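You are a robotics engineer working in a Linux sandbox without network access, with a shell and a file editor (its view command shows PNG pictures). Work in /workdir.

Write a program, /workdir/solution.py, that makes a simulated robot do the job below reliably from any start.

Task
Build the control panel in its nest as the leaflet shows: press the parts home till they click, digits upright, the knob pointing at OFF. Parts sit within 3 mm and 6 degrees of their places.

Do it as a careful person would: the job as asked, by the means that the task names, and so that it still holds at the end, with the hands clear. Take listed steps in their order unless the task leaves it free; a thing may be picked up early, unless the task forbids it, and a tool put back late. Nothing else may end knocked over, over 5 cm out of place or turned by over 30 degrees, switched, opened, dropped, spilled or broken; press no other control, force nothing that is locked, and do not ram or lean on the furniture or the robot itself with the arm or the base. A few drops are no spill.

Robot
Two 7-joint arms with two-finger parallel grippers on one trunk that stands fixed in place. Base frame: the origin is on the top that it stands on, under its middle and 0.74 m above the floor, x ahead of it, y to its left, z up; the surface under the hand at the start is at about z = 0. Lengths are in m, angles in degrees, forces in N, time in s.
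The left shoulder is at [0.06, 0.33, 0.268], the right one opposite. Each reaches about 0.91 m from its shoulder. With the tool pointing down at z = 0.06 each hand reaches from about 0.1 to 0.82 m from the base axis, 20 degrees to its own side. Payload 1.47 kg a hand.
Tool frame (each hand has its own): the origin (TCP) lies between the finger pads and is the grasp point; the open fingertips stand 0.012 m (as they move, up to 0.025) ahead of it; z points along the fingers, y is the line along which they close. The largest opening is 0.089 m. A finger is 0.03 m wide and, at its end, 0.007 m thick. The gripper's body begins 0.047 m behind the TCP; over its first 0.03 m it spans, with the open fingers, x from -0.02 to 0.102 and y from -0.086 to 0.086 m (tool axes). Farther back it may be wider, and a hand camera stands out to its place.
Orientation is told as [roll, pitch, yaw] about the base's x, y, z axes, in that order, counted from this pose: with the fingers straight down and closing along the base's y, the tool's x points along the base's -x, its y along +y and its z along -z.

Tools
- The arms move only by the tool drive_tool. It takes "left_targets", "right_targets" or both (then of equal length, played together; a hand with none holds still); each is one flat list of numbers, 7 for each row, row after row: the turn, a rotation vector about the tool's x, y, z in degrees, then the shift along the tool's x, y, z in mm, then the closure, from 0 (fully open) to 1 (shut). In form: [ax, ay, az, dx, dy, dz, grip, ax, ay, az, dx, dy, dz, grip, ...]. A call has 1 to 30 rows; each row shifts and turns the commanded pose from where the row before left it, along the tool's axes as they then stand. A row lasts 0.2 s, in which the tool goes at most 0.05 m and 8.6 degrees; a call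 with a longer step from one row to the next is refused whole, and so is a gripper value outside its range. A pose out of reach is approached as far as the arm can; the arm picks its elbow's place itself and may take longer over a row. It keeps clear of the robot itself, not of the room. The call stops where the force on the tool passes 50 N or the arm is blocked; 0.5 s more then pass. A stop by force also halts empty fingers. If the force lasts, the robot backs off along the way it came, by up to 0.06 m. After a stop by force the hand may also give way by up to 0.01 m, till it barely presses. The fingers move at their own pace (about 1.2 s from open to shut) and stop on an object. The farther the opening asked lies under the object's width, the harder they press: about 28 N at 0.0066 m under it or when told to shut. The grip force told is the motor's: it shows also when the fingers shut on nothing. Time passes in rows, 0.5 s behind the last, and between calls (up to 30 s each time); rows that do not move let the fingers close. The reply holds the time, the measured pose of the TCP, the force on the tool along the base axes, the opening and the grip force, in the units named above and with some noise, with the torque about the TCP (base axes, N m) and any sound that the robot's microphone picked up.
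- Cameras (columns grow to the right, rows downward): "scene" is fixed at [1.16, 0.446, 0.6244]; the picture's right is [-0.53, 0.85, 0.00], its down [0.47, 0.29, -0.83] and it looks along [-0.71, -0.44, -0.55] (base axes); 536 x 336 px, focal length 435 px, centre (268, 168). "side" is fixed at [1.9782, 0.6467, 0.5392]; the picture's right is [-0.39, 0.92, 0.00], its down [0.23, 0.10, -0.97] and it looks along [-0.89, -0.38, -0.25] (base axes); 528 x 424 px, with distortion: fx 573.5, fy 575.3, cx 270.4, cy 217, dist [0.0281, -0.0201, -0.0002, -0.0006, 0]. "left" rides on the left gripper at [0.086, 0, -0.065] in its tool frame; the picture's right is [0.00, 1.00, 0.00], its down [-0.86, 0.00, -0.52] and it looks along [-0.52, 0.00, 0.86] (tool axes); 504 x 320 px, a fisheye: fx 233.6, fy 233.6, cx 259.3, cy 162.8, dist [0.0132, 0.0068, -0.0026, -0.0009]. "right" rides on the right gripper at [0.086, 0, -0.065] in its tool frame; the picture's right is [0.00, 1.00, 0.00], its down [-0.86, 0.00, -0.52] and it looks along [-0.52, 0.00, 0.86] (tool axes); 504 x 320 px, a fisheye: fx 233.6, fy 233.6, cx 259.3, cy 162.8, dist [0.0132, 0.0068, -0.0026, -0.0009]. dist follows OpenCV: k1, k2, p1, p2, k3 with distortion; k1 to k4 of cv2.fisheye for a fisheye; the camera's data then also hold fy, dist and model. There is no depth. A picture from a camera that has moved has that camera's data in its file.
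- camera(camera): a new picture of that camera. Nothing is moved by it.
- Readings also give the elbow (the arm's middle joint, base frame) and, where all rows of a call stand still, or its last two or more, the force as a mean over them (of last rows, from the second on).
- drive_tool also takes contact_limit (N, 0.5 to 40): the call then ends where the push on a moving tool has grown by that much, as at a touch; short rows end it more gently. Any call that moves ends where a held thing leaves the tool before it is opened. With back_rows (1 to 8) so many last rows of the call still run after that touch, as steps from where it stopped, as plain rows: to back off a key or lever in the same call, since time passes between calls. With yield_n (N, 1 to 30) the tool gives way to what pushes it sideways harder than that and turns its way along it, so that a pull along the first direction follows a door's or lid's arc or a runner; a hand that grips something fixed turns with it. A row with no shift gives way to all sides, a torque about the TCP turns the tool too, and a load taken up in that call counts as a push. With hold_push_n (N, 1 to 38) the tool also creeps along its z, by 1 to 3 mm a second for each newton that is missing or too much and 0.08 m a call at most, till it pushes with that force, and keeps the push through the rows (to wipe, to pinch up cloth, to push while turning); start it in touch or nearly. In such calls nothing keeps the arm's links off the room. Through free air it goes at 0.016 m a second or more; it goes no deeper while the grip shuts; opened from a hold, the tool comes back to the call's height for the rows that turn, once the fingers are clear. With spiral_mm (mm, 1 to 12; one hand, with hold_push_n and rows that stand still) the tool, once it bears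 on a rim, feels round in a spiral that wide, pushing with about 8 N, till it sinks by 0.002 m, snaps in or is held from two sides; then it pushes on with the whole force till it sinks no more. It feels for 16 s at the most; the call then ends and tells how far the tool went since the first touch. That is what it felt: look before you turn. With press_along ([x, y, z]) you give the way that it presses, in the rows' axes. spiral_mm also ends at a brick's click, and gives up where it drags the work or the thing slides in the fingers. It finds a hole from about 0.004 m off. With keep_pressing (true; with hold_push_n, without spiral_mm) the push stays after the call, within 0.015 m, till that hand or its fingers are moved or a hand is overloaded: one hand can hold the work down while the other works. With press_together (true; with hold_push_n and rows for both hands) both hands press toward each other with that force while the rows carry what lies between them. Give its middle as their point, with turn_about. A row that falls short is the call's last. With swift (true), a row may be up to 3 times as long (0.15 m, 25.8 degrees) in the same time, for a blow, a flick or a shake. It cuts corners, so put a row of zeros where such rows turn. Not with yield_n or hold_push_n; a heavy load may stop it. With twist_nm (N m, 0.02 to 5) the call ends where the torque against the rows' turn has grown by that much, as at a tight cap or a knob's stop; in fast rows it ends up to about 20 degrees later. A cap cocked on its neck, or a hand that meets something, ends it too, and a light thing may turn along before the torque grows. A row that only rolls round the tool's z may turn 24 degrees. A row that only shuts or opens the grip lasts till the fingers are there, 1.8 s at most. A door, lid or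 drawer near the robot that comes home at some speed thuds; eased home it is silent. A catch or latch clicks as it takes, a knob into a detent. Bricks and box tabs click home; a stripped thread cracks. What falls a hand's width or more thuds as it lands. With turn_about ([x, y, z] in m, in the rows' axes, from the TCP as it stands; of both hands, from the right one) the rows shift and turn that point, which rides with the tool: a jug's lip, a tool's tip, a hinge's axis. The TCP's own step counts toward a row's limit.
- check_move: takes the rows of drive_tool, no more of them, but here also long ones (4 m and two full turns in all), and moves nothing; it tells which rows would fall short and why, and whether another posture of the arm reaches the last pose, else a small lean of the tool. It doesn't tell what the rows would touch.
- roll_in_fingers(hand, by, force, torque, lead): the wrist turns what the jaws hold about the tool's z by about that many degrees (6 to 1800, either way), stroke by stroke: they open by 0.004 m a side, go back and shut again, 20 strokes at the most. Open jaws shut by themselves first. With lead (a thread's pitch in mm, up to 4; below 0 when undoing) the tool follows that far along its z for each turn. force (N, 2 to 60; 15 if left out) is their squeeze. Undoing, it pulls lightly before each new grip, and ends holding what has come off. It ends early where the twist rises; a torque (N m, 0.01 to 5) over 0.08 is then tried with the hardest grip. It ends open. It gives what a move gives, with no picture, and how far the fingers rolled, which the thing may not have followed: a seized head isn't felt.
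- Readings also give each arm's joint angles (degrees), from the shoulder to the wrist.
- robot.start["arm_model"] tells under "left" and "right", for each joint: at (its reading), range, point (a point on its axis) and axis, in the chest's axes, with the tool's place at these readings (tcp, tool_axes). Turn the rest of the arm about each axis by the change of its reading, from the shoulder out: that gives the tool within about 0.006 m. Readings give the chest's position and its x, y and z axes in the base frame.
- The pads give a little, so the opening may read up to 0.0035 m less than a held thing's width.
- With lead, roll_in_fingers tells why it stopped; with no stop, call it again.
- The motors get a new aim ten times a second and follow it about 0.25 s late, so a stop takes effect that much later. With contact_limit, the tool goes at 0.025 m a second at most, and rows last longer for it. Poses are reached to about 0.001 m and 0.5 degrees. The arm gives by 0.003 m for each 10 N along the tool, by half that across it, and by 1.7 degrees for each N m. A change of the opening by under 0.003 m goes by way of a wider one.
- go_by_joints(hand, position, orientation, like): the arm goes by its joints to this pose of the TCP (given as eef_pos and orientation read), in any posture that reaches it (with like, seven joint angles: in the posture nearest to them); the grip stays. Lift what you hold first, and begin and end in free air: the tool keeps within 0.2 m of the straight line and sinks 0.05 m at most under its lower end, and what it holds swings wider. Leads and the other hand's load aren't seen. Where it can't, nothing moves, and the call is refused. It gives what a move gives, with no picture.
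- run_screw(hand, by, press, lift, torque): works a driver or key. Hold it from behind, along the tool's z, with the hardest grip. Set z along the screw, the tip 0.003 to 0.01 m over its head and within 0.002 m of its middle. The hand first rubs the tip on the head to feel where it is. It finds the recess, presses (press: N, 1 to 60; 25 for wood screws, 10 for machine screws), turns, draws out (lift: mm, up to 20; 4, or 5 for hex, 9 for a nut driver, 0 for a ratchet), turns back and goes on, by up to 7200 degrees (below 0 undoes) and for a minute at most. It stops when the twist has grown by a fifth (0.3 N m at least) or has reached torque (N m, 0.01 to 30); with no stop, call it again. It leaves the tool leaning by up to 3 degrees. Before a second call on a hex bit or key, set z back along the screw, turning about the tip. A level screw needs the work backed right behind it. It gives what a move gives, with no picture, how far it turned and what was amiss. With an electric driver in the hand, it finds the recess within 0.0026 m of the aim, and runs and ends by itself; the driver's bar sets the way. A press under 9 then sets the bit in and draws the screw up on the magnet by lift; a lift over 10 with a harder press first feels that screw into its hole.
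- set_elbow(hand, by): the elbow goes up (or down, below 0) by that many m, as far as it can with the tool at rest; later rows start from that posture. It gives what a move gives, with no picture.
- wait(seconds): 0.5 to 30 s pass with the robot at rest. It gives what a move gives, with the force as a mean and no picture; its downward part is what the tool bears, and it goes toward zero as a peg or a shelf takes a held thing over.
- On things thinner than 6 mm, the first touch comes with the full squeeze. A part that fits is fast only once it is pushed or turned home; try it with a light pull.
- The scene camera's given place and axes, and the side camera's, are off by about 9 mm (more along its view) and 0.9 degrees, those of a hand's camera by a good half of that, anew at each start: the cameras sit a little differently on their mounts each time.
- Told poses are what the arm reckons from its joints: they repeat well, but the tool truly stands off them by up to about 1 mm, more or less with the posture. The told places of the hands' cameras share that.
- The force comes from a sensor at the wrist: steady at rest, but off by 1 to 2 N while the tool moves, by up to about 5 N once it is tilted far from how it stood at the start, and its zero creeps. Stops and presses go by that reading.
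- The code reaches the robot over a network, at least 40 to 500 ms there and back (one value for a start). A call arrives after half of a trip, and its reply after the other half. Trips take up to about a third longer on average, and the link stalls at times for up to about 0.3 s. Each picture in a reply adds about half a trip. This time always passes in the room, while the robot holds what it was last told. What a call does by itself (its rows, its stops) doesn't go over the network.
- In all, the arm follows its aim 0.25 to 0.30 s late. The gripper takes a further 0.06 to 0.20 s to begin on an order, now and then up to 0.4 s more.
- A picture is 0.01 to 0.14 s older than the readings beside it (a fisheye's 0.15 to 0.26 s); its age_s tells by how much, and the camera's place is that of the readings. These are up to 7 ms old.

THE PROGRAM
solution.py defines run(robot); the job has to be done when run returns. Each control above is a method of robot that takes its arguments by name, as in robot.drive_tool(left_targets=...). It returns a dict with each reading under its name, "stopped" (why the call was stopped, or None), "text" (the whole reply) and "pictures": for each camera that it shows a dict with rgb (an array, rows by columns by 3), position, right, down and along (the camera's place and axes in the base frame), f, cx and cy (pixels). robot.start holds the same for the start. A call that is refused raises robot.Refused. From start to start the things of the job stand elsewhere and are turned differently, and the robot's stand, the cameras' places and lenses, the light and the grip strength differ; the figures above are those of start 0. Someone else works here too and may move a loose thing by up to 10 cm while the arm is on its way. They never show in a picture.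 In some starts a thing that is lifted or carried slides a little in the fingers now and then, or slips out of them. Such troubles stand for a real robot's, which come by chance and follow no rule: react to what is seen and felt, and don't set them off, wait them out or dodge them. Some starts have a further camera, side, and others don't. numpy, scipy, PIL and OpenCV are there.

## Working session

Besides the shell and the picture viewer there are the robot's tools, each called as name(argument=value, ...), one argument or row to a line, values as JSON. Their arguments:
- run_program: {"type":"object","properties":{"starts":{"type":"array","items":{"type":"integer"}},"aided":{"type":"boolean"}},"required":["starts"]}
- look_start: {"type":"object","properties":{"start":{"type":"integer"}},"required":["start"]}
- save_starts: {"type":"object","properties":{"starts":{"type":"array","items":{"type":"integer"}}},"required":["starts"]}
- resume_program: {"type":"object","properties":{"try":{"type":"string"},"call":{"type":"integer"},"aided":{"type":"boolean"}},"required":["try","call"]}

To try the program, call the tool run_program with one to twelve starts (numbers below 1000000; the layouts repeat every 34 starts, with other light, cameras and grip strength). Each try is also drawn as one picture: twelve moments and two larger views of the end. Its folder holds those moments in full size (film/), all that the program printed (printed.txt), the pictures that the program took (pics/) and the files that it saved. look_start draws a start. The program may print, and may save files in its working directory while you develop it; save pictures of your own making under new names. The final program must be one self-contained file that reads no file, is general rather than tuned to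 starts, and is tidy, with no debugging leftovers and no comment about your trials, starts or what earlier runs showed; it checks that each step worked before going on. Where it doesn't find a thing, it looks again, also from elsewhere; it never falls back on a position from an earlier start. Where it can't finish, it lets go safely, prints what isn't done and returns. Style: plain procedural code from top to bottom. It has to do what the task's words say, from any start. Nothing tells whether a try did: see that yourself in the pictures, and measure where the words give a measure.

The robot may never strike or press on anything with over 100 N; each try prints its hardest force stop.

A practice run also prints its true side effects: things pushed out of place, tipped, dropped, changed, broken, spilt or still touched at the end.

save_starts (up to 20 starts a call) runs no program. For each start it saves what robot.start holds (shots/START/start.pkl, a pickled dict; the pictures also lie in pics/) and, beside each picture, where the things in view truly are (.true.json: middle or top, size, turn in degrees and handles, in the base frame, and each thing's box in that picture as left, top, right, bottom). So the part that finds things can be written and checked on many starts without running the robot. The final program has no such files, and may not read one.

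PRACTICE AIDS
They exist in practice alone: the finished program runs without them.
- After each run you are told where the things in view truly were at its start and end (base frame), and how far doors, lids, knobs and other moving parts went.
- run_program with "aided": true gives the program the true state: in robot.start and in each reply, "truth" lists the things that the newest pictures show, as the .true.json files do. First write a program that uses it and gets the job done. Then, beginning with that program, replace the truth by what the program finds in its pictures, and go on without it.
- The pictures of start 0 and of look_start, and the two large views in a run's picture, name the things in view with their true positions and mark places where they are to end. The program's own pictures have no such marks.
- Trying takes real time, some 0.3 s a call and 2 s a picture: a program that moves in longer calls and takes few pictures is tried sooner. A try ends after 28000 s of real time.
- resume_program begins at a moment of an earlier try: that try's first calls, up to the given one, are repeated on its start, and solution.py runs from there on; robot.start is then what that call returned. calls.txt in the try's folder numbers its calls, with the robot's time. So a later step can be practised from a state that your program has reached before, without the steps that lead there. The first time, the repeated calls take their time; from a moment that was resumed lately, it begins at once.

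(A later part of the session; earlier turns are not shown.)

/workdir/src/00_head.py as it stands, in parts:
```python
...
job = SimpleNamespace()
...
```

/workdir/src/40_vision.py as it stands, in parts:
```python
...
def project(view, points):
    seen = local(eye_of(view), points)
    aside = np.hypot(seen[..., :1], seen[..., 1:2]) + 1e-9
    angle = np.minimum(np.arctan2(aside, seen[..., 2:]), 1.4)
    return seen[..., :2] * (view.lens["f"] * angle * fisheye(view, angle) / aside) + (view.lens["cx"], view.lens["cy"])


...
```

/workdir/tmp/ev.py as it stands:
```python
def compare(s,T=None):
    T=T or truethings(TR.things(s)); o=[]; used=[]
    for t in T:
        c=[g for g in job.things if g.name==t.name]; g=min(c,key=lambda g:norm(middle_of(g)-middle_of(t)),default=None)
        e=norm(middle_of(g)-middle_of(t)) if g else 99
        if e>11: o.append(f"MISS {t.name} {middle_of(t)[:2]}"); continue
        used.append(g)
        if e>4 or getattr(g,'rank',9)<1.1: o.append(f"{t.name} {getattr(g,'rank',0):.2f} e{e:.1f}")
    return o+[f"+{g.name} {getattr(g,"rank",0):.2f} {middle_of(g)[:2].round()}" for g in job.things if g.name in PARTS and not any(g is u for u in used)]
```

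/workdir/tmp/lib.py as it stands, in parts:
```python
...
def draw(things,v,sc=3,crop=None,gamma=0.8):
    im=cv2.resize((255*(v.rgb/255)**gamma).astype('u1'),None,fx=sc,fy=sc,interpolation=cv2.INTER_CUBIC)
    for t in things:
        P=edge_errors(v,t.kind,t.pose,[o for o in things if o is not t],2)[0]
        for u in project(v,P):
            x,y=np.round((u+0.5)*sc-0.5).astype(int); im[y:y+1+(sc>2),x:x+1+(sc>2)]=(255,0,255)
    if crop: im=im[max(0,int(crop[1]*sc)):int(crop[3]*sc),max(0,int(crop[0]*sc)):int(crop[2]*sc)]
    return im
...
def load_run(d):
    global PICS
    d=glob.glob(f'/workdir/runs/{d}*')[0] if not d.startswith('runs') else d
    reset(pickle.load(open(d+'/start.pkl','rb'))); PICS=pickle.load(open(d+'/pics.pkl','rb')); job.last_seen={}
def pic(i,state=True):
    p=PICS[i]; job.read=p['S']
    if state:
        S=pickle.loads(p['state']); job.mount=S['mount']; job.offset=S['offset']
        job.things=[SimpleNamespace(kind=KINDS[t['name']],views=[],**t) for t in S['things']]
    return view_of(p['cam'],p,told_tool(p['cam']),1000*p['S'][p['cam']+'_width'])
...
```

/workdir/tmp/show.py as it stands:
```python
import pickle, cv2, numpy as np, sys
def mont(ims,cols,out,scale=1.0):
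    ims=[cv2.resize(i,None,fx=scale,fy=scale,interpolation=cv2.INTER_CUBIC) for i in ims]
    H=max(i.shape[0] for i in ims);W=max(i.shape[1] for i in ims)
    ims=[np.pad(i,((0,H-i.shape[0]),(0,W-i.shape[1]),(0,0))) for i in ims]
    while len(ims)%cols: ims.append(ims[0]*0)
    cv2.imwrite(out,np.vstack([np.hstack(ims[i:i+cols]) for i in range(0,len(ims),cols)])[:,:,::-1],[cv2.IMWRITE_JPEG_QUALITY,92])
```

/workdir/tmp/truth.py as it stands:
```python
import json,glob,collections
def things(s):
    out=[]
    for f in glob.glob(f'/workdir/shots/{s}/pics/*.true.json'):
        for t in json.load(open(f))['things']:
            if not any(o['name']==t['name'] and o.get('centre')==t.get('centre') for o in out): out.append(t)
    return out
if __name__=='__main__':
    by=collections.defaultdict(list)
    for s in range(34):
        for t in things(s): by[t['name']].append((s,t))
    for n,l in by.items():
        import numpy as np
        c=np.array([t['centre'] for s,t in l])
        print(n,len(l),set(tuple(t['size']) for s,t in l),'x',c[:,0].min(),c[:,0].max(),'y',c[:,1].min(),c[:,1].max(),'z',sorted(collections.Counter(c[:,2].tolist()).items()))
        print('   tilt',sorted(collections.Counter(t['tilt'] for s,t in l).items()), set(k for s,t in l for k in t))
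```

```bash
cd /workdir; cat src/75*.py src/80*.py src/xbase.py; cat tmp/mk.sh tmp/ed.py tmp/lib.py tmp/v.py
```

```text
# ------------------------------------------------------------------ planning how to hold a part

HOVER = 65.0
UP = np.array([0.0, 0.0, 1.0])
# How a part is held while it is put in: the tool's turn (0 closes along y), the fingertips' place, the width there.
FITTING_GRIPS = {
    "housing": (0, (0, 0, 12), 58), "board": (90, (-17.5, 6, 8), 22), "buzzer": (90, (0, -4, 9), 14),
    "relay": (90, (0, -4, 12), 16), "display": (90, (0, -4, 11), 44), "ring": (90, (0, 0, 15), 42),
    "fascia": (0, (0, 0, 7), 58), "grey button": (0, (0, 0, 10), 14), "green button": (0, (0, 0, 10), 15),
    "red button": (0, (0, 0, 10), 14), "window": (90, (0, 2, 5.5), 50), "knob": (0, (0, 0, 8), 35)}
HANDLES = {"board": box(-17.5, 8, 22, 20, 3, 20.5)}
PAD = np.array(list(product(range(-15, 16), [0], range(-15, 1))))


def grip_at(tips, width, cost, **more):
    """A grip is the tool's pose in the part's frame."""
    return SimpleNamespace(tool=tips @ shift(z=-finger_tip(width)), width=width, cost=cost, **more)


def bite_of(kind, tips, width):
    """How far inside their rims the pads touch a part."""
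    touch = np.all([gap_to(kind.solids, carry(tips, PAD + (0, y, 0))) < 0.05 for y in (-width / 2, width / 2)], 0)
    return (np.minimum(15 - np.abs(PAD[:, 0]), -PAD[:, 2]) * touch).max()


def fitting_grips(part):
    """The grips for putting a part in: either way round, and a little to the side."""
    yaw, place, width = FITTING_GRIPS[part.name]
    grips = []
    for aside, more in product((0, -1, 1, -2, 2), range(0, 360, 30 if part.name == "knob" else 180)):
        tips = pose_of(place) @ turn("z", yaw + more) @ shift(aside * (12 if width == 58 else 4.5)) @ DOWN
        if bite_of(part.kind, tips, width) >= 4:
            grips.append(grip_at(tips, width, abs(aside)))
    return grips


def moving_grips(part):
    """Grips for laying a part elsewhere, each with the pose it is laid in. A tipped part is turned toward upright."""
    kind, axis, tipped = part.kind, np.abs(part.pose[2, :3]).argmax(), round(tilt_of(part.pose) / 90)
    _, centre, half = HANDLES.get(part.name, (False, kind.middle, kind.size / 2))
    up, side = np.eye(3)[axis] * np.sign(part.pose[2, axis]), np.eye(3)[axis - 1]
    foot = pose_of(centre - half[axis] * up, np.c_[np.cross(side, up), side, up])
    spins = [foot @ turn("z", spin) @ inv(foot) for spin in range(0, 90, 15 if kind.solids[0][0] and axis == 2 else 90)]
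    grips = []
    for yaw, tilt, offset, height in product(range(0, 360, 90), range(-60, 61, 15), range(-12, 13, 2 if tipped else 4),
                                             (1.3, 3, 6, 10)):
        width, leaning = 2 * half[axis - 1 - yaw // 90 % 2], turn("yz", (tilt, yaw))
        rise = height + 15 * abs(leaning[2, 0]) - offset * leaning[2, 0]
        tips = foot @ shift(z=rise) @ leaning @ shift(offset) @ DOWN
        if width > 70 or (bite := bite_of(kind, tips, width)) < 4:
            continue
        for flip in ((0,), (0, 90, -90), (0, 60, -60, 75, -75))[tipped]:
            laid = turn("y", tilt + flip) @ DOWN @ inv(tips)
            under = lowest_of(thing_at(part.name, laid))
            drop = max(under + 1 + 15 * abs(np.sin(np.radians(tilt + flip))), 0) * bool(flip)
            if abs(tilt + flip) <= 60 and drop < 9 and not (abs(flip) == 90 and tilt_of(laid) > 1):
                laid = shift(*-carry(laid, kind.middle)[:2], drop - under) @ laid
                cost = abs(tilt) / 15 + abs(offset) / 8 + 20 / bite + 2 / height + drop / 2 + 30 * (tipped and not flip)
                grips += [grip_at(spin @ tips, width, cost, laid=laid @ inv(spin)) for spin in spins]
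    return grips


def access(hand, part, pose, grip):
    """How a hand comes at a part in this pose with this grip and what that costs, or None if it can't."""
    tool, others = pose @ grip.tool, all_but(part) + [IDLE_ARM[hand]]
    way = unit(UP - tool[2, 1] * tool[:3, 1] - 0.5 * tool[:3, 2])
    path = [shift(*distance * way) @ tool for distance in (0, 10, 28, HOVER)]
    if not len(low := postures(hand, tool)[:6]) or lowest_of(gripper_at(tool, grip.width)) < 0.8:
        return None
    tight = min(room_round(gripper_at(step, grip.width), others, 8) for step in path[:2])
    if tight < 0.8 or not len(high := postures(hand, path[-1])):
        return None
    high = high[np.abs(high - low[:, None]).max(2).argmin(1)]
    rooms = np.minimum(arm_room(hand, low), arm_room(hand, high))
    costs = np.maximum(awkwardness(low), awkwardness(high)) / 2 + np.maximum(25 - rooms, 0) / 5
    costs[(rooms < 5) | (np.abs(high - low).max(1) > 40)] = np.inf
    if costs.min() == np.inf:
        return None
    room, opening = -np.inf, WIDEST
    for play in (8, 5, 3, 1.5):
        if room < play:
            gap = min(room_round(gripper_at(step, grip.width + 2 * play), others, play) for step in path)
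            room, opening = max((room, opening), (min(gap, tight), grip.width + 2 * play))
    if room < 0.8:
        return None
    return SimpleNamespace(hand=hand, grip=grip, pose=pose, way=way, opening=opening, joints=high[costs.argmin()],
                           cost=costs.min() + 6 / room - 0.75)


def cheapest_first(part, options):
    """Yields the accesses for options (cost, hand, pose, grip) by their whole cost, working out as few as it can."""
    queue = sorted((option[0], index, None) for index, option in enumerate(options))
    while queue:
        cost, index, found = heappop(queue)
        _, hand, pose, grip = options[index]
        if found:
            yield found
        elif found := access(hand, part, pose, grip):
            heappush(queue, (cost + found.cost, index, found))


def plan_to_fit(part, seat):
    """The accesses for taking a part and for putting it straight into its seat, or None."""
    puts = [access(hand, part, seat, grip) for hand in SIDE for grip in fitting_grips(part) if tilt_of(part.pose) < 40]
    options = [(put.cost + put.grip.cost, put.hand, part.pose @ turn("z", spin), put.grip)
               for put in puts if put for spin in range(0, 360, part.kind.period or 15)]
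    take = next(cheapest_first(part, options), None)
    return take and (take, access(take.hand, part, seat, take.grip))


def free_spots(part, hand):
    """Costs and poses of bare places near a part and in easy reach, for a small part of both hands."""
    taken = np.any([cells_under(thing) for thing in all_but(part)] + [~near_nest(500, 380), BENCH[..., 0] < 60], 0)
    room = CELL * cv2.distanceTransform(np.uint8(~taken), cv2.DIST_L2, 5) - part.kind.size[1] / 2
    effort = norm(BENCH - part.pose[:2, 3], axis=-1) / 300
    for each in [hand] if part.kind.large else SIDE:
        effort += np.maximum(np.abs(norm(BENCH - SHOULDER[each][:2], axis=-1) - 460) - 130, 0) / 25
    spots, span = [], int(part.kind.size[0] / 2 / CELL)
    for yaw in range(0, 180, 15):
        end = np.int32((span - part.kind.size[1] / 3 / CELL) * turn("z", yaw)[1::-1, 0])
        line = cv2.line(np.zeros((2 * span + 1,) * 2, np.uint8), span - end, span + end, 1)
        cost = effort + 100 / np.clip(cv2.erode(room, line), 1, 100)
        for _ in range(8):
            cell = np.unravel_index(cost.argmin(), cost.shape)
            spots += [(cost[cell] + dice.uniform(), shift(*BENCH[cell]) @ turn("z", yaw + more)) for more in (0, 180)]
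            cost[norm(BENCH - BENCH[cell], axis=-1) < 50] = np.inf
    return spots


def plan_to_move(part):
    """The accesses for taking a part and for laying it on a free spot, or None."""
    spots = {hand: free_spots(part, hand) for hand in SIDE}
    options = [(grip.cost, hand, part.pose, grip) for grip in moving_grips(part) for hand in SIDE]
    for take in islice(cheapest_first(part, options), 12):
        laid = turn("z", -yaw_of(take.grip.laid)) @ take.grip.laid
        goals = [(cost, thing_at(part.name, spot @ laid)) for cost, spot in spots[take.hand]]
        puts = [(cost + 2 * goal.pose[0, 2], take.hand, goal.pose, take.grip)
                for cost, goal in goals if room_round(goal, all_but(part)) > 8]
        if put := next(cheapest_first(part, puts), None):
            return take, put
    return None


# ------------------------------------------------------------------ handling a part

def above(tool, access, distance):
    return shift(*distance * access.way) @ tool


def let_go(access):
    """Opens the fingers and draws the hand back."""
    hand = access.hand
    drive(hand, tool_pose(hand), access.opening, rest=2)
    if part := job.held[hand]:
        part.pose, job.held[hand] = tool_pose(hand) @ part.in_hand, None
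    drive(hand, above(tool_pose(hand), access, HOVER), pace=12)


def pick_up(part, take):
    hand, width = take.hand, take.grip.width
    travel(hand, take.joints)
    drive(hand, tool_pose(hand), take.opening, rest=2)
    views = [look(hand)]
    slack = (5, 5, 0.5, 0.5, 0.5, 2) if part.kind.large else (5, 5, 0.001, 0.001, 0.001, 1)
    pose = fitted(part.kind, take.pose, views, all_but(part), slack)
    LOG("  hover", dd(take.pose, pose), agreement(part.kind, pose[None], views, all_but(part)))
    if agreement(part.kind, pose[None], views, all_but(part))[0] < 0.55 * part.score:
        raise Hitch(f"the {part.name} is no longer where it was")
    goal = pose @ take.grip.tool
    aim(hand, above(goal, take, 28))
    drive(hand, goal, pace=5, contact_limit=6)
    if norm(difference(tool_pose(hand), goal)[:3]) < 2.5:
        drive(hand, tool_pose(hand), width - 8, rest=3)
    LOG("  grip", dd(goal, tool_pose(hand)), round(opening_of(hand) - width, 1))
    if abs(opening_of(hand) - width) > 1.5:
        let_go(take)
        raise Hitch(f"the fingers did not close on the {part.name}")
    part.in_hand, job.held[hand] = inv(tool_pose(hand)) @ pose, part
    part.in_hand[1, 3] = inv(take.grip.tool)[1, 3]
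    drive(hand, above(tool_pose(hand), take, HOVER), pace=10)


def check_grip(part, access):
    if opening_of(access.hand) < access.grip.width - 4:
        part.pose, job.held[access.hand] = tool_pose(access.hand) @ part.in_hand, None
        forget(part)
        job.views = []
        raise Hitch(f"the {part.name} slipped out of the fingers")


def bring_over(part, put):
    """Carries a part to above its goal and looks how it now sits in the fingers."""
    check_grip(part, put)
    travel(put.hand, put.joints)
    view, tool = look(put.hand), tool_pose(put.hand)
    check_grip(part, put)
    pose = fitted(part.kind, tool @ part.in_hand, [view], (), (1, 1, 0.3, 0.2, 5, 3), tool)
    LOG("  in hand", dd(part.in_hand, inv(tool) @ pose), agreement(part.kind, pose[None], [view], ()))
    part.pose, part.in_hand = pose, inv(tool) @ pose
    return view


def lay_down(part, put):
    bring_over(part, put)
    goal = put.pose @ inv(part.in_hand)
    drive(put.hand, above(goal, put, 25))
    drive(put.hand, shift(z=-0.5) @ goal, pace=2, contact_limit=3)
    LOG("  laid", dd(goal, tool_pose(put.hand)), job.read[put.hand + "_wrist_force"])
    let_go(put)


def seat_pose(seat):
    """A seat's pose, reckoned from the topmost large part that is in place."""
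    base = job.things_built[-1]
    return base.pose @ inv(dict(SEATS).get(base.name, np.eye(4))) @ seat


def put_in(part, put, seat):
    hand, base = put.hand, job.things_built[-1]
    view = bring_over(part, put)
    before = base.pose
    base.pose = fitted(base.kind, base.pose, [view], all_but(base), (5, 5, 0.1, 0.05, 0.05, 2))
    goal = seat_pose(seat) @ inv(part.in_hand)
    aim(hand, shift(z=30) @ goal)
    job.heard = ""
    drive(hand, shift(z=-3) @ goal, pace=3, contact_limit=5)
    LOG("  base", dd(before, base.pose)[[0, 1, 5]], "touch", dd(goal, tool_pose(hand))[:3], job.read[hand + "_wrist_force"], job.heard)
    if "snap" not in job.heard:
        drive(hand, tool_pose(hand), rest=4, hold_push_n=12, spiral_mm=3)
        LOG("  press", dd(goal, tool_pose(hand))[:3], job.read[hand + "_wrist_force"], job.heard, job.read["stopped"])
    let_go(put)
    view = look(hand)
    part.pose = fitted(part.kind, seat_pose(seat), [view], all_but(part), FREE if part.kind.large else FLAT)
    LOG("  seated", dd(seat_pose(seat), part.pose), agreement(part.kind, part.pose[None], [view], all_but(part)), job.heard)
    part.seated = True
    if part.kind.large:
        job.things_built.append(part)


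def transfer(part, take, put, seat=None):
    """Takes a part to its seat, or else to a free spot. If that fails on the way, it goes back where it lay."""
    pick_up(part, take)
    try:
        lay_down(part, put) if seat is None else put_in(part, put, seat)
    finally:
        if job.held[take.hand]:
            lay_down(part, take)


def move_aside(part):
    if not (plan := plan_to_move(part)):
        raise Hitch(f"no hand can get at the {part.name}")
    take, put = plan
    LOG("MOVE", part.name, take.hand, pp(take.pose @ take.grip.tool), "->", pp(put.pose @ put.grip.tool))
    transfer(part, *plan)


def fit(name, seat):
    """Does one step of the leaflet."""
    for _ in range(10):
        try:
            if not loose([name]):
                search(name)
            goal = thing_at(name, seat_pose(seat))
            part = max(loose([name]), key=lambda part: room_round(part, all_but(part)) - tilt_of(part.pose))
            blocker = next((other for other in loose(PARTS) if other is not part and gap_between(other, goal) < 8), None)
            if not (part := examine(blocker or part)):
                raise Hitch("not there")
            LOG(part.name.upper(), pp(part.pose), round(part.score, 2), round(part.rank, 2), round(job.read["time"]))
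            if not blocker and (plan := plan_to_fit(part, goal.pose)):
                return transfer(part, *plan, seat)
            move_aside(part)
        except (Hitch, job.robot.Refused) as hitch:
            LOG("HITCH", hitch)
            if any(job.held.values()):
                raise
    raise Hitch(f"the {name} could not be put in")


def run(robot):
    begin(robot)
    take_stock()
    job.things_built = [known("nest")]
    for name, seat in SEATS:
        fit(name, seat)
    for hand in SIDE:
        park(hand)


import pickle,time,os,traceback
np.set_printoptions(suppress=True,linewidth=200,precision=2)
PICS=[]; SPENT={}
def pp(T): return f"{T[:3,3].round(1)} yaw {yaw_of(T):.1f} tilt {tilt_of(T):.1f}"
def dd(a,b): d=difference(a,b); return np.r_[d[:3],np.degrees(d[3:])].round(1)
HITCHES=[]; MAXH=3
def LOG(*a):
    if a[0]=='HITCH': HITCHES.append(a)
    print(f"{job.robot.n}/{len(PICS)}",' '.join(str(x) for x in a).replace('[ ','[').replace('   ',' ').replace('  ',' '),flush=True)
    if len(HITCHES)>MAXH: raise SystemError('too many')
def state(): return pickle.dumps(dict(mount=job.mount,offset=job.offset,things=[{k:v for k,v in vars(t).items() if k not in('kind','views')} for t in job.things],held={h:t and t.name for h,t in job.held.items()}))
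_look=look
def look(c):
    v=_look(c); p=dict(v.lens); p['tag']=''; p['cam']=c; p['truth']=job.robot.truth; p['state']=state(); p['n']=job.robot.n
    p['S']={k:x for k,x in job.read.items() if k!='pictures'}; v.index=len(PICS)
    PICS.append(p); return v
class Spy:
    def __init__(s,r): s.r=r; s.truth=None; s.n=0; s.start=r.start; s.Refused=r.Refused; s.log=open('trace.txt','w')
    def __getattr__(s,n):
        def f(**k):
            s.n+=1; t0=wall(); x=getattr(s.r,n)(**k); T=SPENT.setdefault(n,[0,0]); T[0]+=1; T[1]+=wall()-t0
            if n=='camera': s.truth=x.get('truth')
            else:
                h=k.get('hand') or ('left' if 'left_targets' in k else 'right')
                if n!='wait': print(s.n,n[:5],h[0],{a:b for a,b in k.items() if np.isscalar(b) and a!='hand'},np.round(1000*np.array(x[h+'_eef_pos']),1),x[h+'_orientation'],'w',round(1000*x[h+'_width'],1),'F',x[h+'_wrist_force'],np.round(x[h+'_joint angles']).astype(int),x['stopped'] or '',[l for l in x['text'].split('\n') if not l.startswith(('left','right','time','chest','stopped'))] or '',file=s.log,flush=True)
            return x
        return f
def begin(robot):
    job.robot=Spy(robot); job.read=dict(robot.start); job.things=[thing_at(*each) for each in STAND]; job.views=[]; job.held=dict.fromkeys(SIDE)
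    job.mount={h:inv(told_tool(h))@told_pose(robot.start['pictures'][h]) for h in SIDE}; job.offset={h:np.zeros(3) for h in SIDE}; job.closure={h:0. for h in SIDE}
    job.table={h:table_tone(robot.start['pictures'][h]) for h in SIDE}; job.heard=''; job.last_seen={}
def dump():
    pickle.dump(PICS,open('pics.pkl','wb'))
    pickle.dump({k:(v if k!='pictures' else {h:v[h] for h in SIDE}) for k,v in job.robot.start.items()},open('start.pkl','wb'))
_run=run
def run(robot):
    try: _run(robot)
    except Exception: traceback.print_exc(-3,file=__import__('sys').stdout)
    dump(); print('cpu',round(time.process_time()),{k[:5]:(v[0],round(v[1])) for k,v in SPENT.items()})
#!/bin/bash
cat src/[0-9]*.py src/xbase.py $1 > solution.py
python -c "import solution"
def sub(f,a,b):
    import glob
    f=glob.glob('/workdir/src/'+f+'*')[0] if f[0].isdigit() else f
    s=open(f).read(); assert s.count(a)==1,(f,a,s.count(a)); open(f,'w').write(s.replace(a,b))
def func(f,name,text):
    """replace (or append) a top-level function"""
    import glob,re
    f=glob.glob('/workdir/src/'+f+'*')[0]; s=open(f).read()
    m=re.search(r'^def '+name+r'\(.*?(?=^\S|\Z)',s,re.S|re.M); text=text.strip('\n')+'\n\n\n' if text else ''
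    open(f,'w').write(s[:m.start()]+text+s[m.end():] if m else s+text)
import sys,glob,pickle,time,os
os.environ['OMP_NUM_THREADS']='1'; os.environ['OPENBLAS_NUM_THREADS']='1'
sys.path.insert(0,'/workdir/tmp')
for f in sorted(glob.glob('/workdir/src/[0-9]*.py')): exec(compile(open(f).read(),f,'exec'))
cv2.setNumThreads(1)
from show import mont
import truth as TR
np.set_printoptions(suppress=True,linewidth=200,precision=2)
NAMES={'panel housing':'housing','circuit board':'board','light ring':'ring','relay':'relay','display module':'display','buzzer':'buzzer','fascia':'fascia','red power button':'red button','grey option button':'grey button','green start button':'green button','display window':'window','program knob':'knob'}
def truethings(L):
    out=[]
    for t in L:
        n=NAMES.get(t['name'])
        if n: out.append(thing_at(n,pose_of(1000*np.array(t['centre']))@turn('z',t['yaw'])@pose_of(-KINDS[n].middle))); out[-1].tilt=t['tilt']
    return out
def reset(s):
    d=pickle.load(open(f'/workdir/shots/{s}/start.pkl','rb')) if isinstance(s,int) else s
    job.read=dict(d); job.things=[]; job.views=[]
    job.mount={h:inv(told_tool(h))@told_pose(d['pictures'][h]) for h in SIDE}; job.offset={h:np.zeros(3) for h in SIDE}
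    job.table={h:table_tone(d['pictures'][h]) for h in SIDE}; job.held={h:None for h in SIDE}
def views_of(d,idx=None):
    V=[]
    for i,p in enumerate(pickle.load(open(d+'/pics.pkl','rb'))):
        if idx is not None and i not in idx: continue
        job.read=p['S']; v=view_of(p['cam'],p,told_tool(p['cam']),1000*p['S'][p['cam']+'_width']); v.tag=p['tag']; V.append(v)
    return V
def draw(things,v,sc=3,crop=None,gamma=0.8):
    im=cv2.resize((255*(v.rgb/255)**gamma).astype('u1'),None,fx=sc,fy=sc,interpolation=cv2.INTER_CUBIC)
    for t in things:
        P=edge_errors(v,t.kind,t.pose,[o for o in things if o is not t],2)[0]
        for u in project(v,P):
            x,y=np.round((u+0.5)*sc-0.5).astype(int); im[y:y+1+(sc>2),x:x+1+(sc>2)]=(255,0,255)
    if crop: im=im[max(0,int(crop[1]*sc)):int(crop[3]*sc),max(0,int(crop[0]*sc)):int(crop[2]*sc)]
    return im
def pp(T): return f"{T[:3,3].round(1)} yaw {yaw_of(T):.1f} tilt {tilt_of(T):.1f}"
def dd(a,b): d=difference(a,b); return np.r_[d[:3],np.degrees(d[3:])].round(2)
def LOG(*a): print(*a)
def load_run(d):
    global PICS
    d=glob.glob(f'/workdir/runs/{d}*')[0] if not d.startswith('runs') else d
    reset(pickle.load(open(d+'/start.pkl','rb'))); PICS=pickle.load(open(d+'/pics.pkl','rb')); job.last_seen={}
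def pic(i,state=True):
    p=PICS[i]; job.read=p['S']
    if state:
        S=pickle.loads(p['state']); job.mount=S['mount']; job.offset=S['offset']
        job.things=[SimpleNamespace(kind=KINDS[t['name']],views=[],**t) for t in S['things']]
    return view_of(p['cam'],p,told_tool(p['cam']),1000*p['S'][p['cam']+'_width'])
def sheet(idx,cols=3,sc=1,crop=None,model=True,out='tmp/a.jpg'):
    I=[]
    for i in idx:
        v=pic(i); im=np.ascontiguousarray(draw(job.things[4:] if model else [],v,sc,crop)); cv2.putText(im,str(i),(3,14),0,.5,(255,255,0),1); I.append(im)
    while len(I)%cols: I.append(0*I[0])
    cv2.imwrite(out,np.vstack([np.hstack(I[k:k+cols]) for k in range(0,len(I),cols)])[...,::-1],[1,92])
# usage: v.py run "idx" [cols sc crop model]
exec(open('tmp/lib.py').read()); load_run(sys.argv[1]); eval('sheet('+sys.argv[2]+')')
```

```bash
cd /workdir; ls runs; ls runs/022_start33 runs/022_start33/film; cat runs/022_start33/printed.txt; cat runs/022_start28/printed.txt; cat tmp/t6.py; cat tmp/t2.py; cat tmp/t4.py; cat tmp/fake.py
```

```text
003_start0
004_start14
005_start20
006_start0
007_start10
007_start21
007_start26
008_start11
009_start11
010_start11
011_start11
012_start11
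013_start11
014_start11
015_start11
016_start11
017_start22
017_start8
017_start9
018_start10
018_start16
018_start21
018_start24
018_start26
018_start28
018_start33
019_start28
020_start28
021_start28
022_start28
022_start33
runs/022_start33:
calls.txt
film
film.png
pics
pics.pkl
printed.txt
solution.py
start.pkl
trace.txt

runs/022_start33/film:
00_0s.png
01_28s.png
02_85s.png
03_109s.png
04_164s.png
05_218s.png
06_289s.png
07_361s.png
08_448s.png
09_572s.png
10_707s.png
11_853s.png
66/19 HOUSING [419.5 127.2 -0.1] yaw -0.0 tilt 0.2 0.69 0 144
70/20  hover [-0.7 0.4 0.1 -0.1 0.2 -0. ] [0.72]
73/20  grip [0.2 -0.1 0.6 -0.2 -0.1 -0.1] 0.1
77/21  in hand [-0.5 0.3 -0.4 0. -0.4 0.1] [0.65]
81/21  base [0. 0. 0.] touch [0.2 0.5 0.6] [0.0, 0.1, 0.4] 
82/21  press [-0.9 -0.1 -0.8] [-0.2, -0.4, 0.9] stopped in row 5 (right hand): it sank and bears again, or is held from two sides; the commanded pose is now the measured one
86/22  seated [0.1 -0.3 -0.1 0.3 0.1 -0.3] [0.69] 
93/24 BOARD [543.9 -127.6 12.1] yaw -173.4 tilt 0.3 0.73 0 200
97/25  hover [0.2 -0.4 0.2 -0.2 -0.2 0. ] [0.78]
102/25  grip [-0.5 -0.2 0.9 0.1 -0.2 0.1] -0.2
106/26  in hand [-0.1 0. -0.2 0. -0. 0. ] [0.79]
110/26  base [-0.1 0.4 0.1] touch [0.7 -0.3 0.6] [-0.8, 0.0, 0.7] 
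111/26  press [1.5 1.4 -0.6] [-3.4, 1.2, 13.6] None
115/27  seated [0.8 1.2 0.4 0.7 -0.1 0.2] [0.7] 
122/29 BUZZER [568.6 -60.5 -0. ] yaw -166.7 tilt 0.0 0.76 1.51 262
127/30  hover [-0. 1.2 -0. 0. 0. 0. ] [0.65]
130/30  grip [-0.3 -1. 0.4 0.1 0.2 -0.1] -0.3
134/31  in hand [0.9 0.2 0.1 -0. 1.7 0. ] [0.46]
136/31  base [0.2 -0.1 -0. ] touch [-0.2 -0.9 1.6] [0.8, -2.5, -0.2] heard: snap
140/32  seated [-0.5 0.6 -0. -0. 0. 0. ] [0.62] heard: snap
149/34 RELAY [630.4 99.3 0. ] yaw -132.0 tilt 0.0 0.7 1.23 309
153/35  hover [-0.3 0.6 -0. 0. -0. -0.4] [0.71]
157/35  grip [-0.1 -0.3 -0.3 0. -0.1 0. ] -0.1
161/36  in hand [-0.2 0.6 0.1 0. -0. -0.1] [0.7]
164/36  base [-0.3 -0. 0.1] touch [-0. -0.3 0.1] [0.9, -2.7, 0.4] heard: snap
168/37  seated [-0.5 -0.3 0. -0. 0. 0.2] [0.78] heard: snap
175/39 RELAY [654.7 18.4 0. ] yaw -91.9 tilt 0.0 0.66 1.17 349
180/40  hover [-0.1 0.3 -0. 0. 0. -0.1] [0.73]
185/40  grip [0.1 -0.1 -0.4 0. 0.2 0.4] -0.1
189/41  in hand [-0.1 0.5 0.1 0. 1.7 0.2] [0.7]
193/41  base [-0.3 0.3 -0.1] touch [-0.2 -0.9 -0. ] [-0.1, -0.3, 0.8] heard: snap
197/42  seated [-0.1 0.4 0. -0. 0. 0.6] [0.77] heard: snap
204/44 DISPLAY [532.1 -225. -0. ] yaw 51.8 tilt 0.0 0.66 1.5 394
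208/45  hover [-0.8 -0. -0. 0. 0. 0.2] [0.61]
213/45  grip [-0.4 -0.3 -0.1 -0.1 0.2 0.3] 0.0
217/46  in hand [-0.3 0. 0.1 -0. -0.4 0.1] [0.8]
221/46  base [0. -0.3 0.1] touch [0.2 -0.8 0.3] [-0.3, -1.2, -1.5] heard: snap
225/47  seated [0.7 0.6 -0. -0. 0. 0.3] [0.71] heard: snap
231/49 RING [837.7 12.3 -0. ] yaw -17.8 tilt 0.0 0.91 1.61 432
231/49 MOVE ring left [826.4 15.9 34. ] yaw -17.8 tilt 150.0 -> [409.2 158.9 34. ] yaw -150.0 tilt 150.0
236/50  hover [-0.1 0. -0. 0. 0. 0. ] [0.84]
240/50  grip [-0. 0.8 0.9 0. 0.1 -0. ] -0.6
245/51  in hand [-1. 0.4 0.5 0. -0.5 0. ] [0.61]
247/51  laid [0.1 0.1 -0.8 0.4 0.1 -0. ] [-0.3, 0.3, -0.5]
255/53 RING [399.4 152.6 -0. ] yaw -77.3 tilt 0.0 0.81 1.46 471
259/54  hover [0.8 -0.2 -0. 0. -0. -0. ] [0.78]
264/54  grip [0. -0.3 -0.5 -0.1 -0. -0.1] 0.2
268/55  in hand [-0.2 0.3 0.4 0. -0. -0. ] [0.56]
270/55  base [0. 0.6 -0.1] touch [0.4 0.1 -0.7] [-0.4, -0.5, 0.9] 
271/55  press [-1.5 -3.5 -1.8] [-2.4, 3.6, 9.4] None
275/56  seated [-0.8 -0.9 -0. 0. -0. -0. ] [0.67] 
282/58 FASCIA [209. -187.6 5.5] yaw -13.8 tilt 12.0 0.92 0 529
288/59  hover [0.1 -0.7 -0. 0.2 0. -0. ] [0.9]
293/59  grip [0.6 -0.5 0.6 0.2 -0.4 0.2] 0.1
294/59 HITCH the fascia slipped out of the fingers
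295/59 HITCH the left arm was stopped on its way
306/62 FASCIA [207.5 -198.7 0.2] yaw -13.5 tilt 0.5 0.93 0 573
312/63  hover [-0.1 -0.4 0.3 0. -0.1 -0.1] [0.9]
317/63  grip [-0.4 0.9 0.8 -0. 0.2 0.1] 0.1
321/64  in hand [-0.1 0.4 0.1 0. -0.1 -0. ] [0.74]
323/64  base [0. 0. 0.] touch [1. -0.1 4.9] [0.2, -0.7, -1.8] 
324/64  press [0.4 -0.7 -0.1] [0.2, -0.2, 0.4] heard: snap stopped in row 5 (left hand): it sank and bears again, or is held from two sides; the commanded pose is now the measured one
328/65  seated [-0.1 -1.2 0.2 -0.9 -0. -0.3] [0.85] heard: snap
334/67 GREY BUTTON [239.5 136.8 -0. ] yaw 141.1 tilt 0.0 0.61 1.24 626
341/68  hover [-0.4 0. -0. 0. 0. 0. ] [0.55]
344/68  grip [-0.2 -0. -0. -0. -0.2 0.1] 0.1
348/69  in hand [0.3 -0.2 0.1 0. -0. 0. ] [0.23]
352/69  base [-0.2 -0.7 0.1] touch [-0.4 0.8 0.4] [-0.2, -0.1, 1.1] 
353/69  press [-0.2 1. -0.8] [0.0, 0.3, 0.9] heard: snap stopped in row 5 (right hand): it sank and bears again, or is held from two sides; the commanded pose is now the measured one
357/70  seated [0.5 -0.1 -0. 0. -0. -0. ] [0.65] heard: snap
364/72 GREY BUTTON [263.9 271.5 0. ] yaw 100.2 tilt 0.0 0.69 1.45 673
369/73  hover [-0.7 -0.3 -0. -0. -0. -0. ] [0.53]
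374/73  grip [-0.2 -0.8 0.3 -0.2 0.1 0. ] 0.1
378/74  in hand [-0.2 0. 0. -0. -2.6 0. ] [0.25]
381/74  base [-0.6 0.2 -0. ] touch [0.1 0.1 0.2] [-0.9, 0.2, 1.2] 
382/74  press [0.6 0.4 -0.8] [-0.3, 0.1, 0.5] heard: snap stopped in row 5 (left hand): it sank and bears again, or is held from two sides; the commanded pose is now the measured one
386/75  seated [1.4 -0.2 -0. -0. -0. -0. ] [0.55] heard: snap
392/77 GREY BUTTON [228.7 -15. 0. ] yaw -73.8 tilt 0.0 0.63 1.33 721
399/78  hover [0.2 0.5 -0. -0. -0. -0. ] [0.68]
402/78  grip [-0.1 0.5 0.4 0.1 -0.3 -0. ] 0.1
406/79  in hand [0.7 0.1 0. 0. 1.7 0. ] [0.24]
410/79  base [0.8 0.6 -0. ] touch [-0.3 0.7 0.2] [-0.4, -0.4, 1.4] 
411/79  press [-0.4 0.2 -1.1] [-0.2, 0.1, 1.3] heard: snap stopped in row 5 (right hand): it sank and bears again, or is held from two sides; the commanded pose is now the measured one
415/80  seated [-0.9 0.3 -0. 0. 0. 0. ] [0.49] heard: snap
421/82 GREY BUTTON [348.1 -69.3 0. ] yaw 91.0 tilt 0.0 0.51 1.23 764
425/83  hover [-0.1 -0.1 0. -0. 0. -0. ] [0.37]
429/83  grip [0.6 0.1 1.6 0. -0. -0.3] -7.3
431/83 HITCH the fingers did not close on the grey button
437/85 GREY BUTTON [347.6 -63. 7. ] yaw 0.9 tilt 90.0 0.47 1.19 787
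437/85 MOVE grey button left [347.7 -70. 26.3] yaw 90.9 tilt 180.0 -> [436.9 -125.5 26.3] yaw 15.0 tilt 180.0
443/86  hover [-0.2 0. -0. 0. 0. -0.4] [0.5]
448/86  grip [0.5 -0.7 0. -0.4 -0.1 -0.1] -0.3
452/87  in hand [-0.8 0.4 -0.1 0. 2.9 1. ] [0.22]
454/87  laid [0.1 -0.1 11.5 -0.1 0. 0.2] [-0.1, -0.4, 0.5]
462/89 GREY BUTTON [318.4 71.6 -0. ] yaw -91.4 tilt 0.0 0.58 1.28 827
469/90  hover [-0.7 0.1 -0. -0. -0. -0. ] [0.55]
474/90  grip [-0.3 -0.2 0.8 -0.2 0.4 -0.4] 0.1
476/90 HITCH the grey button slipped out of the fingers
Traceback (most recent call last):
  File "solution.py", line 1157, in bring_over
    travel(put.hand, put.joints)
    ~~~~~~^^^^^^^^^^^^^^^^^^^^^^
  File "solution.py", line 821, in travel
    swing(hand, joints)
    ~~~~~^^^^^^^^^^^^^^
  File "solution.py", line 773, in swing
    raise Hitch(f"the {hand} arm was stopped on its way")
<run_path>.Hitch: the right arm was stopped on its way

During handling of the above exception, another exception occurred:

Traceback (most recent call last):
  File "solution.py", line 1167, in lay_down
    bring_over(part, put)
    ~~~~~~~~~~^^^^^^^^^^^
  File "solution.py", line 1156, in bring_over
    check_grip(part, put)
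    ~~~~~~~~~~^^^^^^^^^^^
  File "solution.py", line 1151, in check_grip
    raise Hitch(f"the {part.name} slipped out of the fingers")
<run_path>.Hitch: the grey button slipped out of the fingers

During handling of the above exception, another exception occurred:

Traceback (most recent call last):
  File "solution.py", line 1248, in run
    fit(name, seat)
    ~~~^^^^^^^^^^^^
  File "solution.py", line 1237, in fit
    LOG("HITCH", hitch)
    ~~~^^^^^^^^^^^^^^^^
  File "solution.py", line 1263, in LOG
    if len(HITCHES)>MAXH: raise SystemError('too many')
                          ^^^^^^^^^^^^^^^^^^^^^^^^^^^^^
SystemError: too many
cpu 111 {'go_by': (121, 351), 'wait': (90, 100), 'camer': (90, 156), 'drive': (175, 480)}
66/19 BOARD [588.8 -126.4 12.3] yaw 104.3 tilt 6.4 0.81 0 149
66/19 MOVE board right [581.8 -146.4 45.2] yaw -75.7 tilt 173.6 -> [574. -228.2 34. ] yaw 15.0 tilt 180.0
70/20  hover [-0.1 0.3 -0.3 -0.1 1.6 -0.1] [0.57]
74/20  grip [-0.5 -0.1 0.6 0. -0.2 0.1] 0.9
78/21  in hand [-0.3 0.3 -0.2 -0. -0.1 -0.4] [0.57]
80/21  laid [-0.2 0.2 2. -0.1 0. 0.1] [0.1, -0.5, 1.5]
88/23 HOUSING [508.9 116.9 0.1] yaw -1.8 tilt 0.4 0.73 0 186
92/24  hover [0.8 0.4 -0.1 -0.2 0. -0.1] [0.73]
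97/24  grip [0.2 -0.5 -0.8 0.1 -0.4 -0.2] 0.0
101/25  in hand [-0.3 0.2 -0.2 0. -0.3 -0. ] [0.61]
103/25  base [0. 0. 0.] touch [-0.8 -0.1 5.2] [-1.2, -0.5, -0.1] 
104/25  press [-0.7 -1. -0.2] [-0.8, -0.3, 4.4] stopped in row 5 (right hand): it sank and bears again, or is held from two sides; the commanded pose is now the measured one
108/26  seated [0.8 -0.8 1.2 -0.6 -0.3 0.1] [0.69] 
114/28 BOARD [553.5 -222.6 0. ] yaw -164.2 tilt 0.1 0.75 0 236
118/29  hover [0.7 -0.2 0.4 -0.2 -0.2 0.1] [0.83]
123/29  grip [-0.4 -0.4 0.8 0.2 -0.1 -0.3] 0.0
127/30  in hand [-0.1 -0.1 -0.3 0. 0. 0.1] [0.82]
131/30  base [-0.6 0.2 0.1] touch [0.4 0.1 -0.8] [-0.4, -0.5, 1.2] 
132/30  press [0.4 1.2 -2.1] [-1.2, -1.8, 1.3] stopped in row 5 (right hand): it sank and bears again, or is held from two sides; the commanded pose is now the measured one
136/31  seated [0.2 1. -0.7 1.1 0.5 0.1] [0.66] 
143/33 BUZZER [533.9 247.2 17. ] yaw -94.0 tilt 180.0 0.79 1.53 297
143/33 MOVE buzzer left [533.5 241.2 31. ] yaw -94.0 tilt 180.0 -> [421.5 144. 26.7] yaw 180.0 tilt 120.0
147/34  hover [0. 1.1 -0. 0. -0. -0. ] [0.72]
152/34  grip [-0. -0.1 0.3 -0.1 0. -0. ] -0.1
157/35  in hand [0.1 -0.1 0.1 0. -3.5 0. ] [0.66]
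159/35  laid [0.1 0. -0.4 -0.2 0.2 -0.4] [-0.8, 0.6, -0.3]
168/37 BUZZER [414.7 144. 7. ] yaw -100.5 tilt 90.0 0.7 1.52 339
168/37 MOVE buzzer right [395.8 147.5 30.4] yaw 169.5 tilt 150.0 -> [388.4 160.6 26.5] yaw -45.0 tilt 120.0
174/38  hover [1.6 0. -0. -0. -0. 0.3] [0.64]
179/38  grip [-0.6 0.5 0. 0. 0.1 0.2] -0.1
184/39  in hand [-0.2 0.4 0. -0. 1.1 -0. ] [0.64]
186/39  laid [-0.7 -0.1 0.2 0.1 0.3 -0. ] [0.1, -0.3, 0.6]
196/41 HITCH not there
204/43 HITCH not there
211/45 HITCH not there
219/47 HITCH not there
Traceback (most recent call last):
  File "solution.py", line 1231, in fit
    raise Hitch("not there")
<run_path>.Hitch: not there

During handling of the above exception, another exception occurred:

Traceback (most recent call last):
  File "solution.py", line 1248, in run
    fit(name, seat)
    ~~~^^^^^^^^^^^^
  File "solution.py", line 1237, in fit
    LOG("HITCH", hitch)
    ~~~^^^^^^^^^^^^^^^^
  File "solution.py", line 1263, in LOG
    if len(HITCHES)>MAXH: raise SystemError('too many')
                          ^^^^^^^^^^^^^^^^^^^^^^^^^^^^^
SystemError: too many
cpu 84 {'go_by': (67, 196), 'wait': (47, 53), 'camer': (47, 93), 'drive': (58, 164)}
# scores of all rests at each close look of finished runs
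exec(open('tmp/lib.py').read())
import re
def one(d):
  load_run(d); out=[]
  for l in open(d+('/log.txt' if os.path.exists(d+'/log.txt') else '/printed.txt')):
    m=re.match(r'\d+/(\d+) ([A-Z ]+) \[ *(\S+) +(\S+)',l)
    if not m or KINDS[m[2].lower()].large: continue
    i,n,xy=int(m[1]),m[2].lower(),np.array([float(m[3]),float(m[4])])
    job.views=[pic(i-2),pic(i-1)]; t=min(truethings(PICS[i-1]['truth']),key=lambda t:norm(middle_of(t)[:2]-xy))
    job.things=all_but(min(loose([n]),key=lambda t:norm(middle_of(t)[:2]-xy)))
    G=guesses_at(n,shift(*(middle_of(t)[:2] if t.name==n else xy)),job.views)
    out.append(f"{i} {n[:6]} true {t.tilt}: "+'  '.join(f"{g.score:.2f}/{g.iou:.2f}" for g in G))
  return '\n'.join(out)
from multiprocessing import Pool
print(*Pool(2).map(one,sorted(glob.glob('runs/'+sys.argv[1])),1),sep='\n')
exec(open('tmp/lib.py').read()); exec(open('tmp/ev.py').read())
def one(d):
  s=int(d.split('start')[1]); reset(s); V=job.views=views_of(d); t0=time.time()
  job.mount,job.offset,job.things=pickle.load(open(f'tmp/big{s}.pkl','rb'))
  job.things=[t for t in job.things if t.name not in('leaflet','rack')]
  for t in job.things: t.kind=KINDS[t.name]
  N=known('nest').pose; job.things+=[find_leaflet(N)]; t1=time.time()
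  detect(['rack'])
  o=' '.join(f"{t.name[:4]} {t.score:.2f}"+(f" {(inv(N)@t.pose)[:2,3].round()} {yaw_of(inv(N)@t.pose):.0f}" if t.name not in PARTS+['nest','tray'] else '') for t in job.things[4:] if t.name in('rack',))
  t2=time.time(); detect(SMALL_PARTS)
  print(s,round(t1-t0),round(time.time()-t2),o,'\n   ',compare(s),flush=True)
from multiprocessing import Pool
R=Pool(2).map(one,sorted(glob.glob('runs/01[78]_*')),1)
# planner dry run on the surveyed layouts
exec(open('tmp/lib.py').read()); exec(open('tmp/ev.py').read())
def load(d):
  s=int(d.split('start')[1]); reset(s); f=f'tmp/all{s}.pkl'
  if os.path.exists(f): job.mount,job.offset,job.things=pickle.load(open(f,'rb'))
  else:
    V=job.views=views_of(d); job.mount,job.offset,job.things=pickle.load(open(f'tmp/big{s}.pkl','rb'))
    job.things=[t for t in job.things if t.name not in('leaflet','rack')]
    for t in job.things: t.kind=KINDS[t.name]
    job.things+=[find_leaflet(known('nest').pose)]; detect(['rack']); detect(SMALL_PARTS)
    for t in job.things: t.views=[]
    pickle.dump((job.mount,job.offset,job.things),open(f,'wb'))
  for t in job.things:
    t.kind=KINDS[t.name]
    if 'button' not in t.name and tilt_of(t.pose)>80: t.pose=shift(*middle_of(t)[:2])@turn('z',yaw_of(t.pose))
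  return s
exec(open('tmp/fake.py').read())
def look(h): v=SimpleNamespace(hand=h,tool=told_tool(h)); job.views.append(v); return v
def sim(p,take,put,o):
  try:
    job.views=[]; n=len(job.robot.log)
    for k in range(2):
      if not look_at(middle_of(p),210 if p.kind.large else 170,p.pose[:3,0]*p.kind.large): o.append('NOVIEW')
    h=take.hand; travel(h,take.joints); job.robot.w[h]=take.grip.width; note(job.robot.state()); p.in_hand=inv(take.grip.tool); job.held[h]=p
    travel(h,put.joints)
  except Hitch as e: o.append(f'HITCH {e}')
  job.held=dict.fromkeys(SIDE)
def one(d):
  s=load(d); N=known('nest').pose; o=[]; job.robot=Fake(job.read); job.robot.q=dict(PARKED); job.heard=''; note(job.robot.state())
  for name,seat in SEATS:
    for k in range(5):
      t0=time.time()
      C=[t for t in job.things if t.name==name and not t.seated]
      if not C: o.append('?'+name); break
      p=C[0]; B=[t for t in all_but(p) if t.name in PARTS and not t.seated and gap_between(t,thing_at(name,N@seat))<8]
      pl=not B and plan_to_fit(p,N@seat)
      if pl: sim(p,*pl,o); p.pose=N@seat; p.seated=True; o.append(f"{name[:4]}:{pl[0].cost:.0f}+{pl[1].cost:.0f}"+f"({time.time()-t0:.0f}s)"*(time.time()-t0>3)); break
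      if B: p=B[0]
      pl=plan_to_move(p)
      if not pl: o.append(f'STUCK {p.name} ({time.time()-t0:.0f}s)'); job.things=all_but(p); continue
      o.append(f"[{p.name[:4]} {tilt_of(p.pose):.0f}>{tilt_of(pl[1].pose):.0f} t{180-tilt_of(pl[0].pose@pl[0].grip.tool):.0f} {pl[0].cost:.0f}+{pl[1].cost:.0f} {time.time()-t0:.0f}s]"); sim(p,*pl,o); p.pose=pl[1].pose
      if 95<tilt_of(p.pose)<150: p.pose=shift(*middle_of(p)[:2])@turn('z',90+np.degrees(np.arctan2(p.pose[1,2],p.pose[0,2])))@rests_of(p.kind)[1]
  print(s,len(job.robot.log),*[x for x in o if ':' not in x],flush=True)
if __name__=='__main__':
  from multiprocessing import Pool
  R=Pool(2).map(one,sorted(glob.glob('runs/01[78]_*')),1)
class Fake:
    """kinematic stand-in for the robot"""
    class Refused(Exception): pass
    def __init__(s,start): s.start=start; s.q={h:np.array(start[h+'_joint angles']) for h in SIDE}; s.w={h:WIDEST for h in SIDE}; s.n=0; s.log=[]
    def state(s):
        r={'stopped':None,'text':'','time':s.n}; s.n+=1
        for h in SIDE:
            T=link_poses(h,s.q[h])[0,-1]; r[h+'_eef_pos']=T[:3,3]/1000; r[h+'_orientation']=Rotation.from_matrix((T@DOWN)[:3,:3]).as_euler('xyz',degrees=True); r[h+'_joint angles']=s.q[h]; r[h+'_width']=s.w[h]/1000
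        return r
    def go_by_joints(s,hand,position,orientation,like): s.log.append((hand,s.q[hand],np.array(like))); s.q[hand]=np.array(like); return s.state()
    def wait(s,seconds): return s.state()
    def camera(s,camera): return s.start
```

View /workdir/start0/pics/000_scene.png

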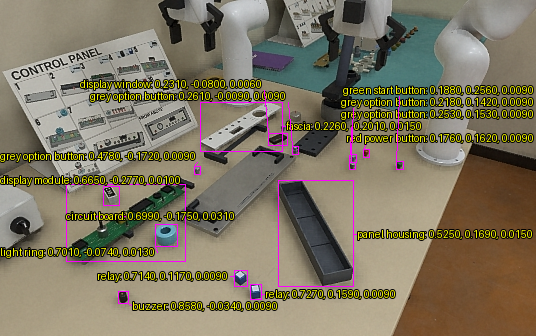

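```bash
cd /workdir; cat > tmp/z.py <<'E'
# usage: z.py run "idx" x y z [half] -> crops round a point, raw on top, model below
exec(open('tmp/lib.py').read()); load_run(sys.argv[1])
idx=eval(sys.argv[2]); P=np.array([float(a) for a in sys.argv[3:6]]); h=int(sys.argv[6]) if len(sys.argv)>6 else 24; sc=max(2,120//h)
R=[[],[]]
for i in idx:
    v=pic(i); x,y=project(v,P[None])[0].round().astype(int); x=np.clip(x,h,504-h); y=np.clip(y,h,320-h)
    for k in (0,1): R[k].append(draw(job.things[4:]*k,v,sc,(x-h,y-h,x+h,y+h)))
cv2.imwrite('tmp/a.jpg',np.vstack([np.hstack(r) for r in R])[...,::-1],[1,92])
E
python tmp/z.py 022_start33 "[80,81,82,83,84]" 348 -66 7; python tmp/t6.py '022*'
```

```text
33 buzzer true 0: 0.78/0.72  0.59/0.55  0.78/0.72
37 buzzer true 90: 0.62/0.60  0.72/0.66  0.68/0.60
29 buzzer true 0: 0.78/0.57  0.70/0.61  0.74/0.57
34 relay true 0: 0.71/0.52  0.45/0.53  0.58/0.52  0.49/0.52
39 relay true 0: 0.67/0.51  0.40/0.51  0.54/0.51  0.46/0.52
44 displa true 0: 0.66/0.77  0.43/0.77  0.51/0.77  0.27/0.41
49 ring true 0: 0.90/0.74  0.39/0.41  0.73/0.73
53 ring true 0: 0.80/0.64  0.38/0.53  0.63/0.64
67 grey b true 0: 0.61/0.58  0.39/0.37  0.49/0.49
72 grey b true 0: 0.67/0.69  0.45/0.51  0.56/0.59
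77 grey b true 0: 0.62/0.59  0.39/0.33  0.44/0.46
82 grey b true 90: 0.50/0.54  0.50/0.58  0.49/0.55
85 grey b true 90: 0.46/0.54  0.47/0.58  0.46/0.55
89 grey b true 0: 0.59/0.58  0.42/0.42  0.46/0.48
```

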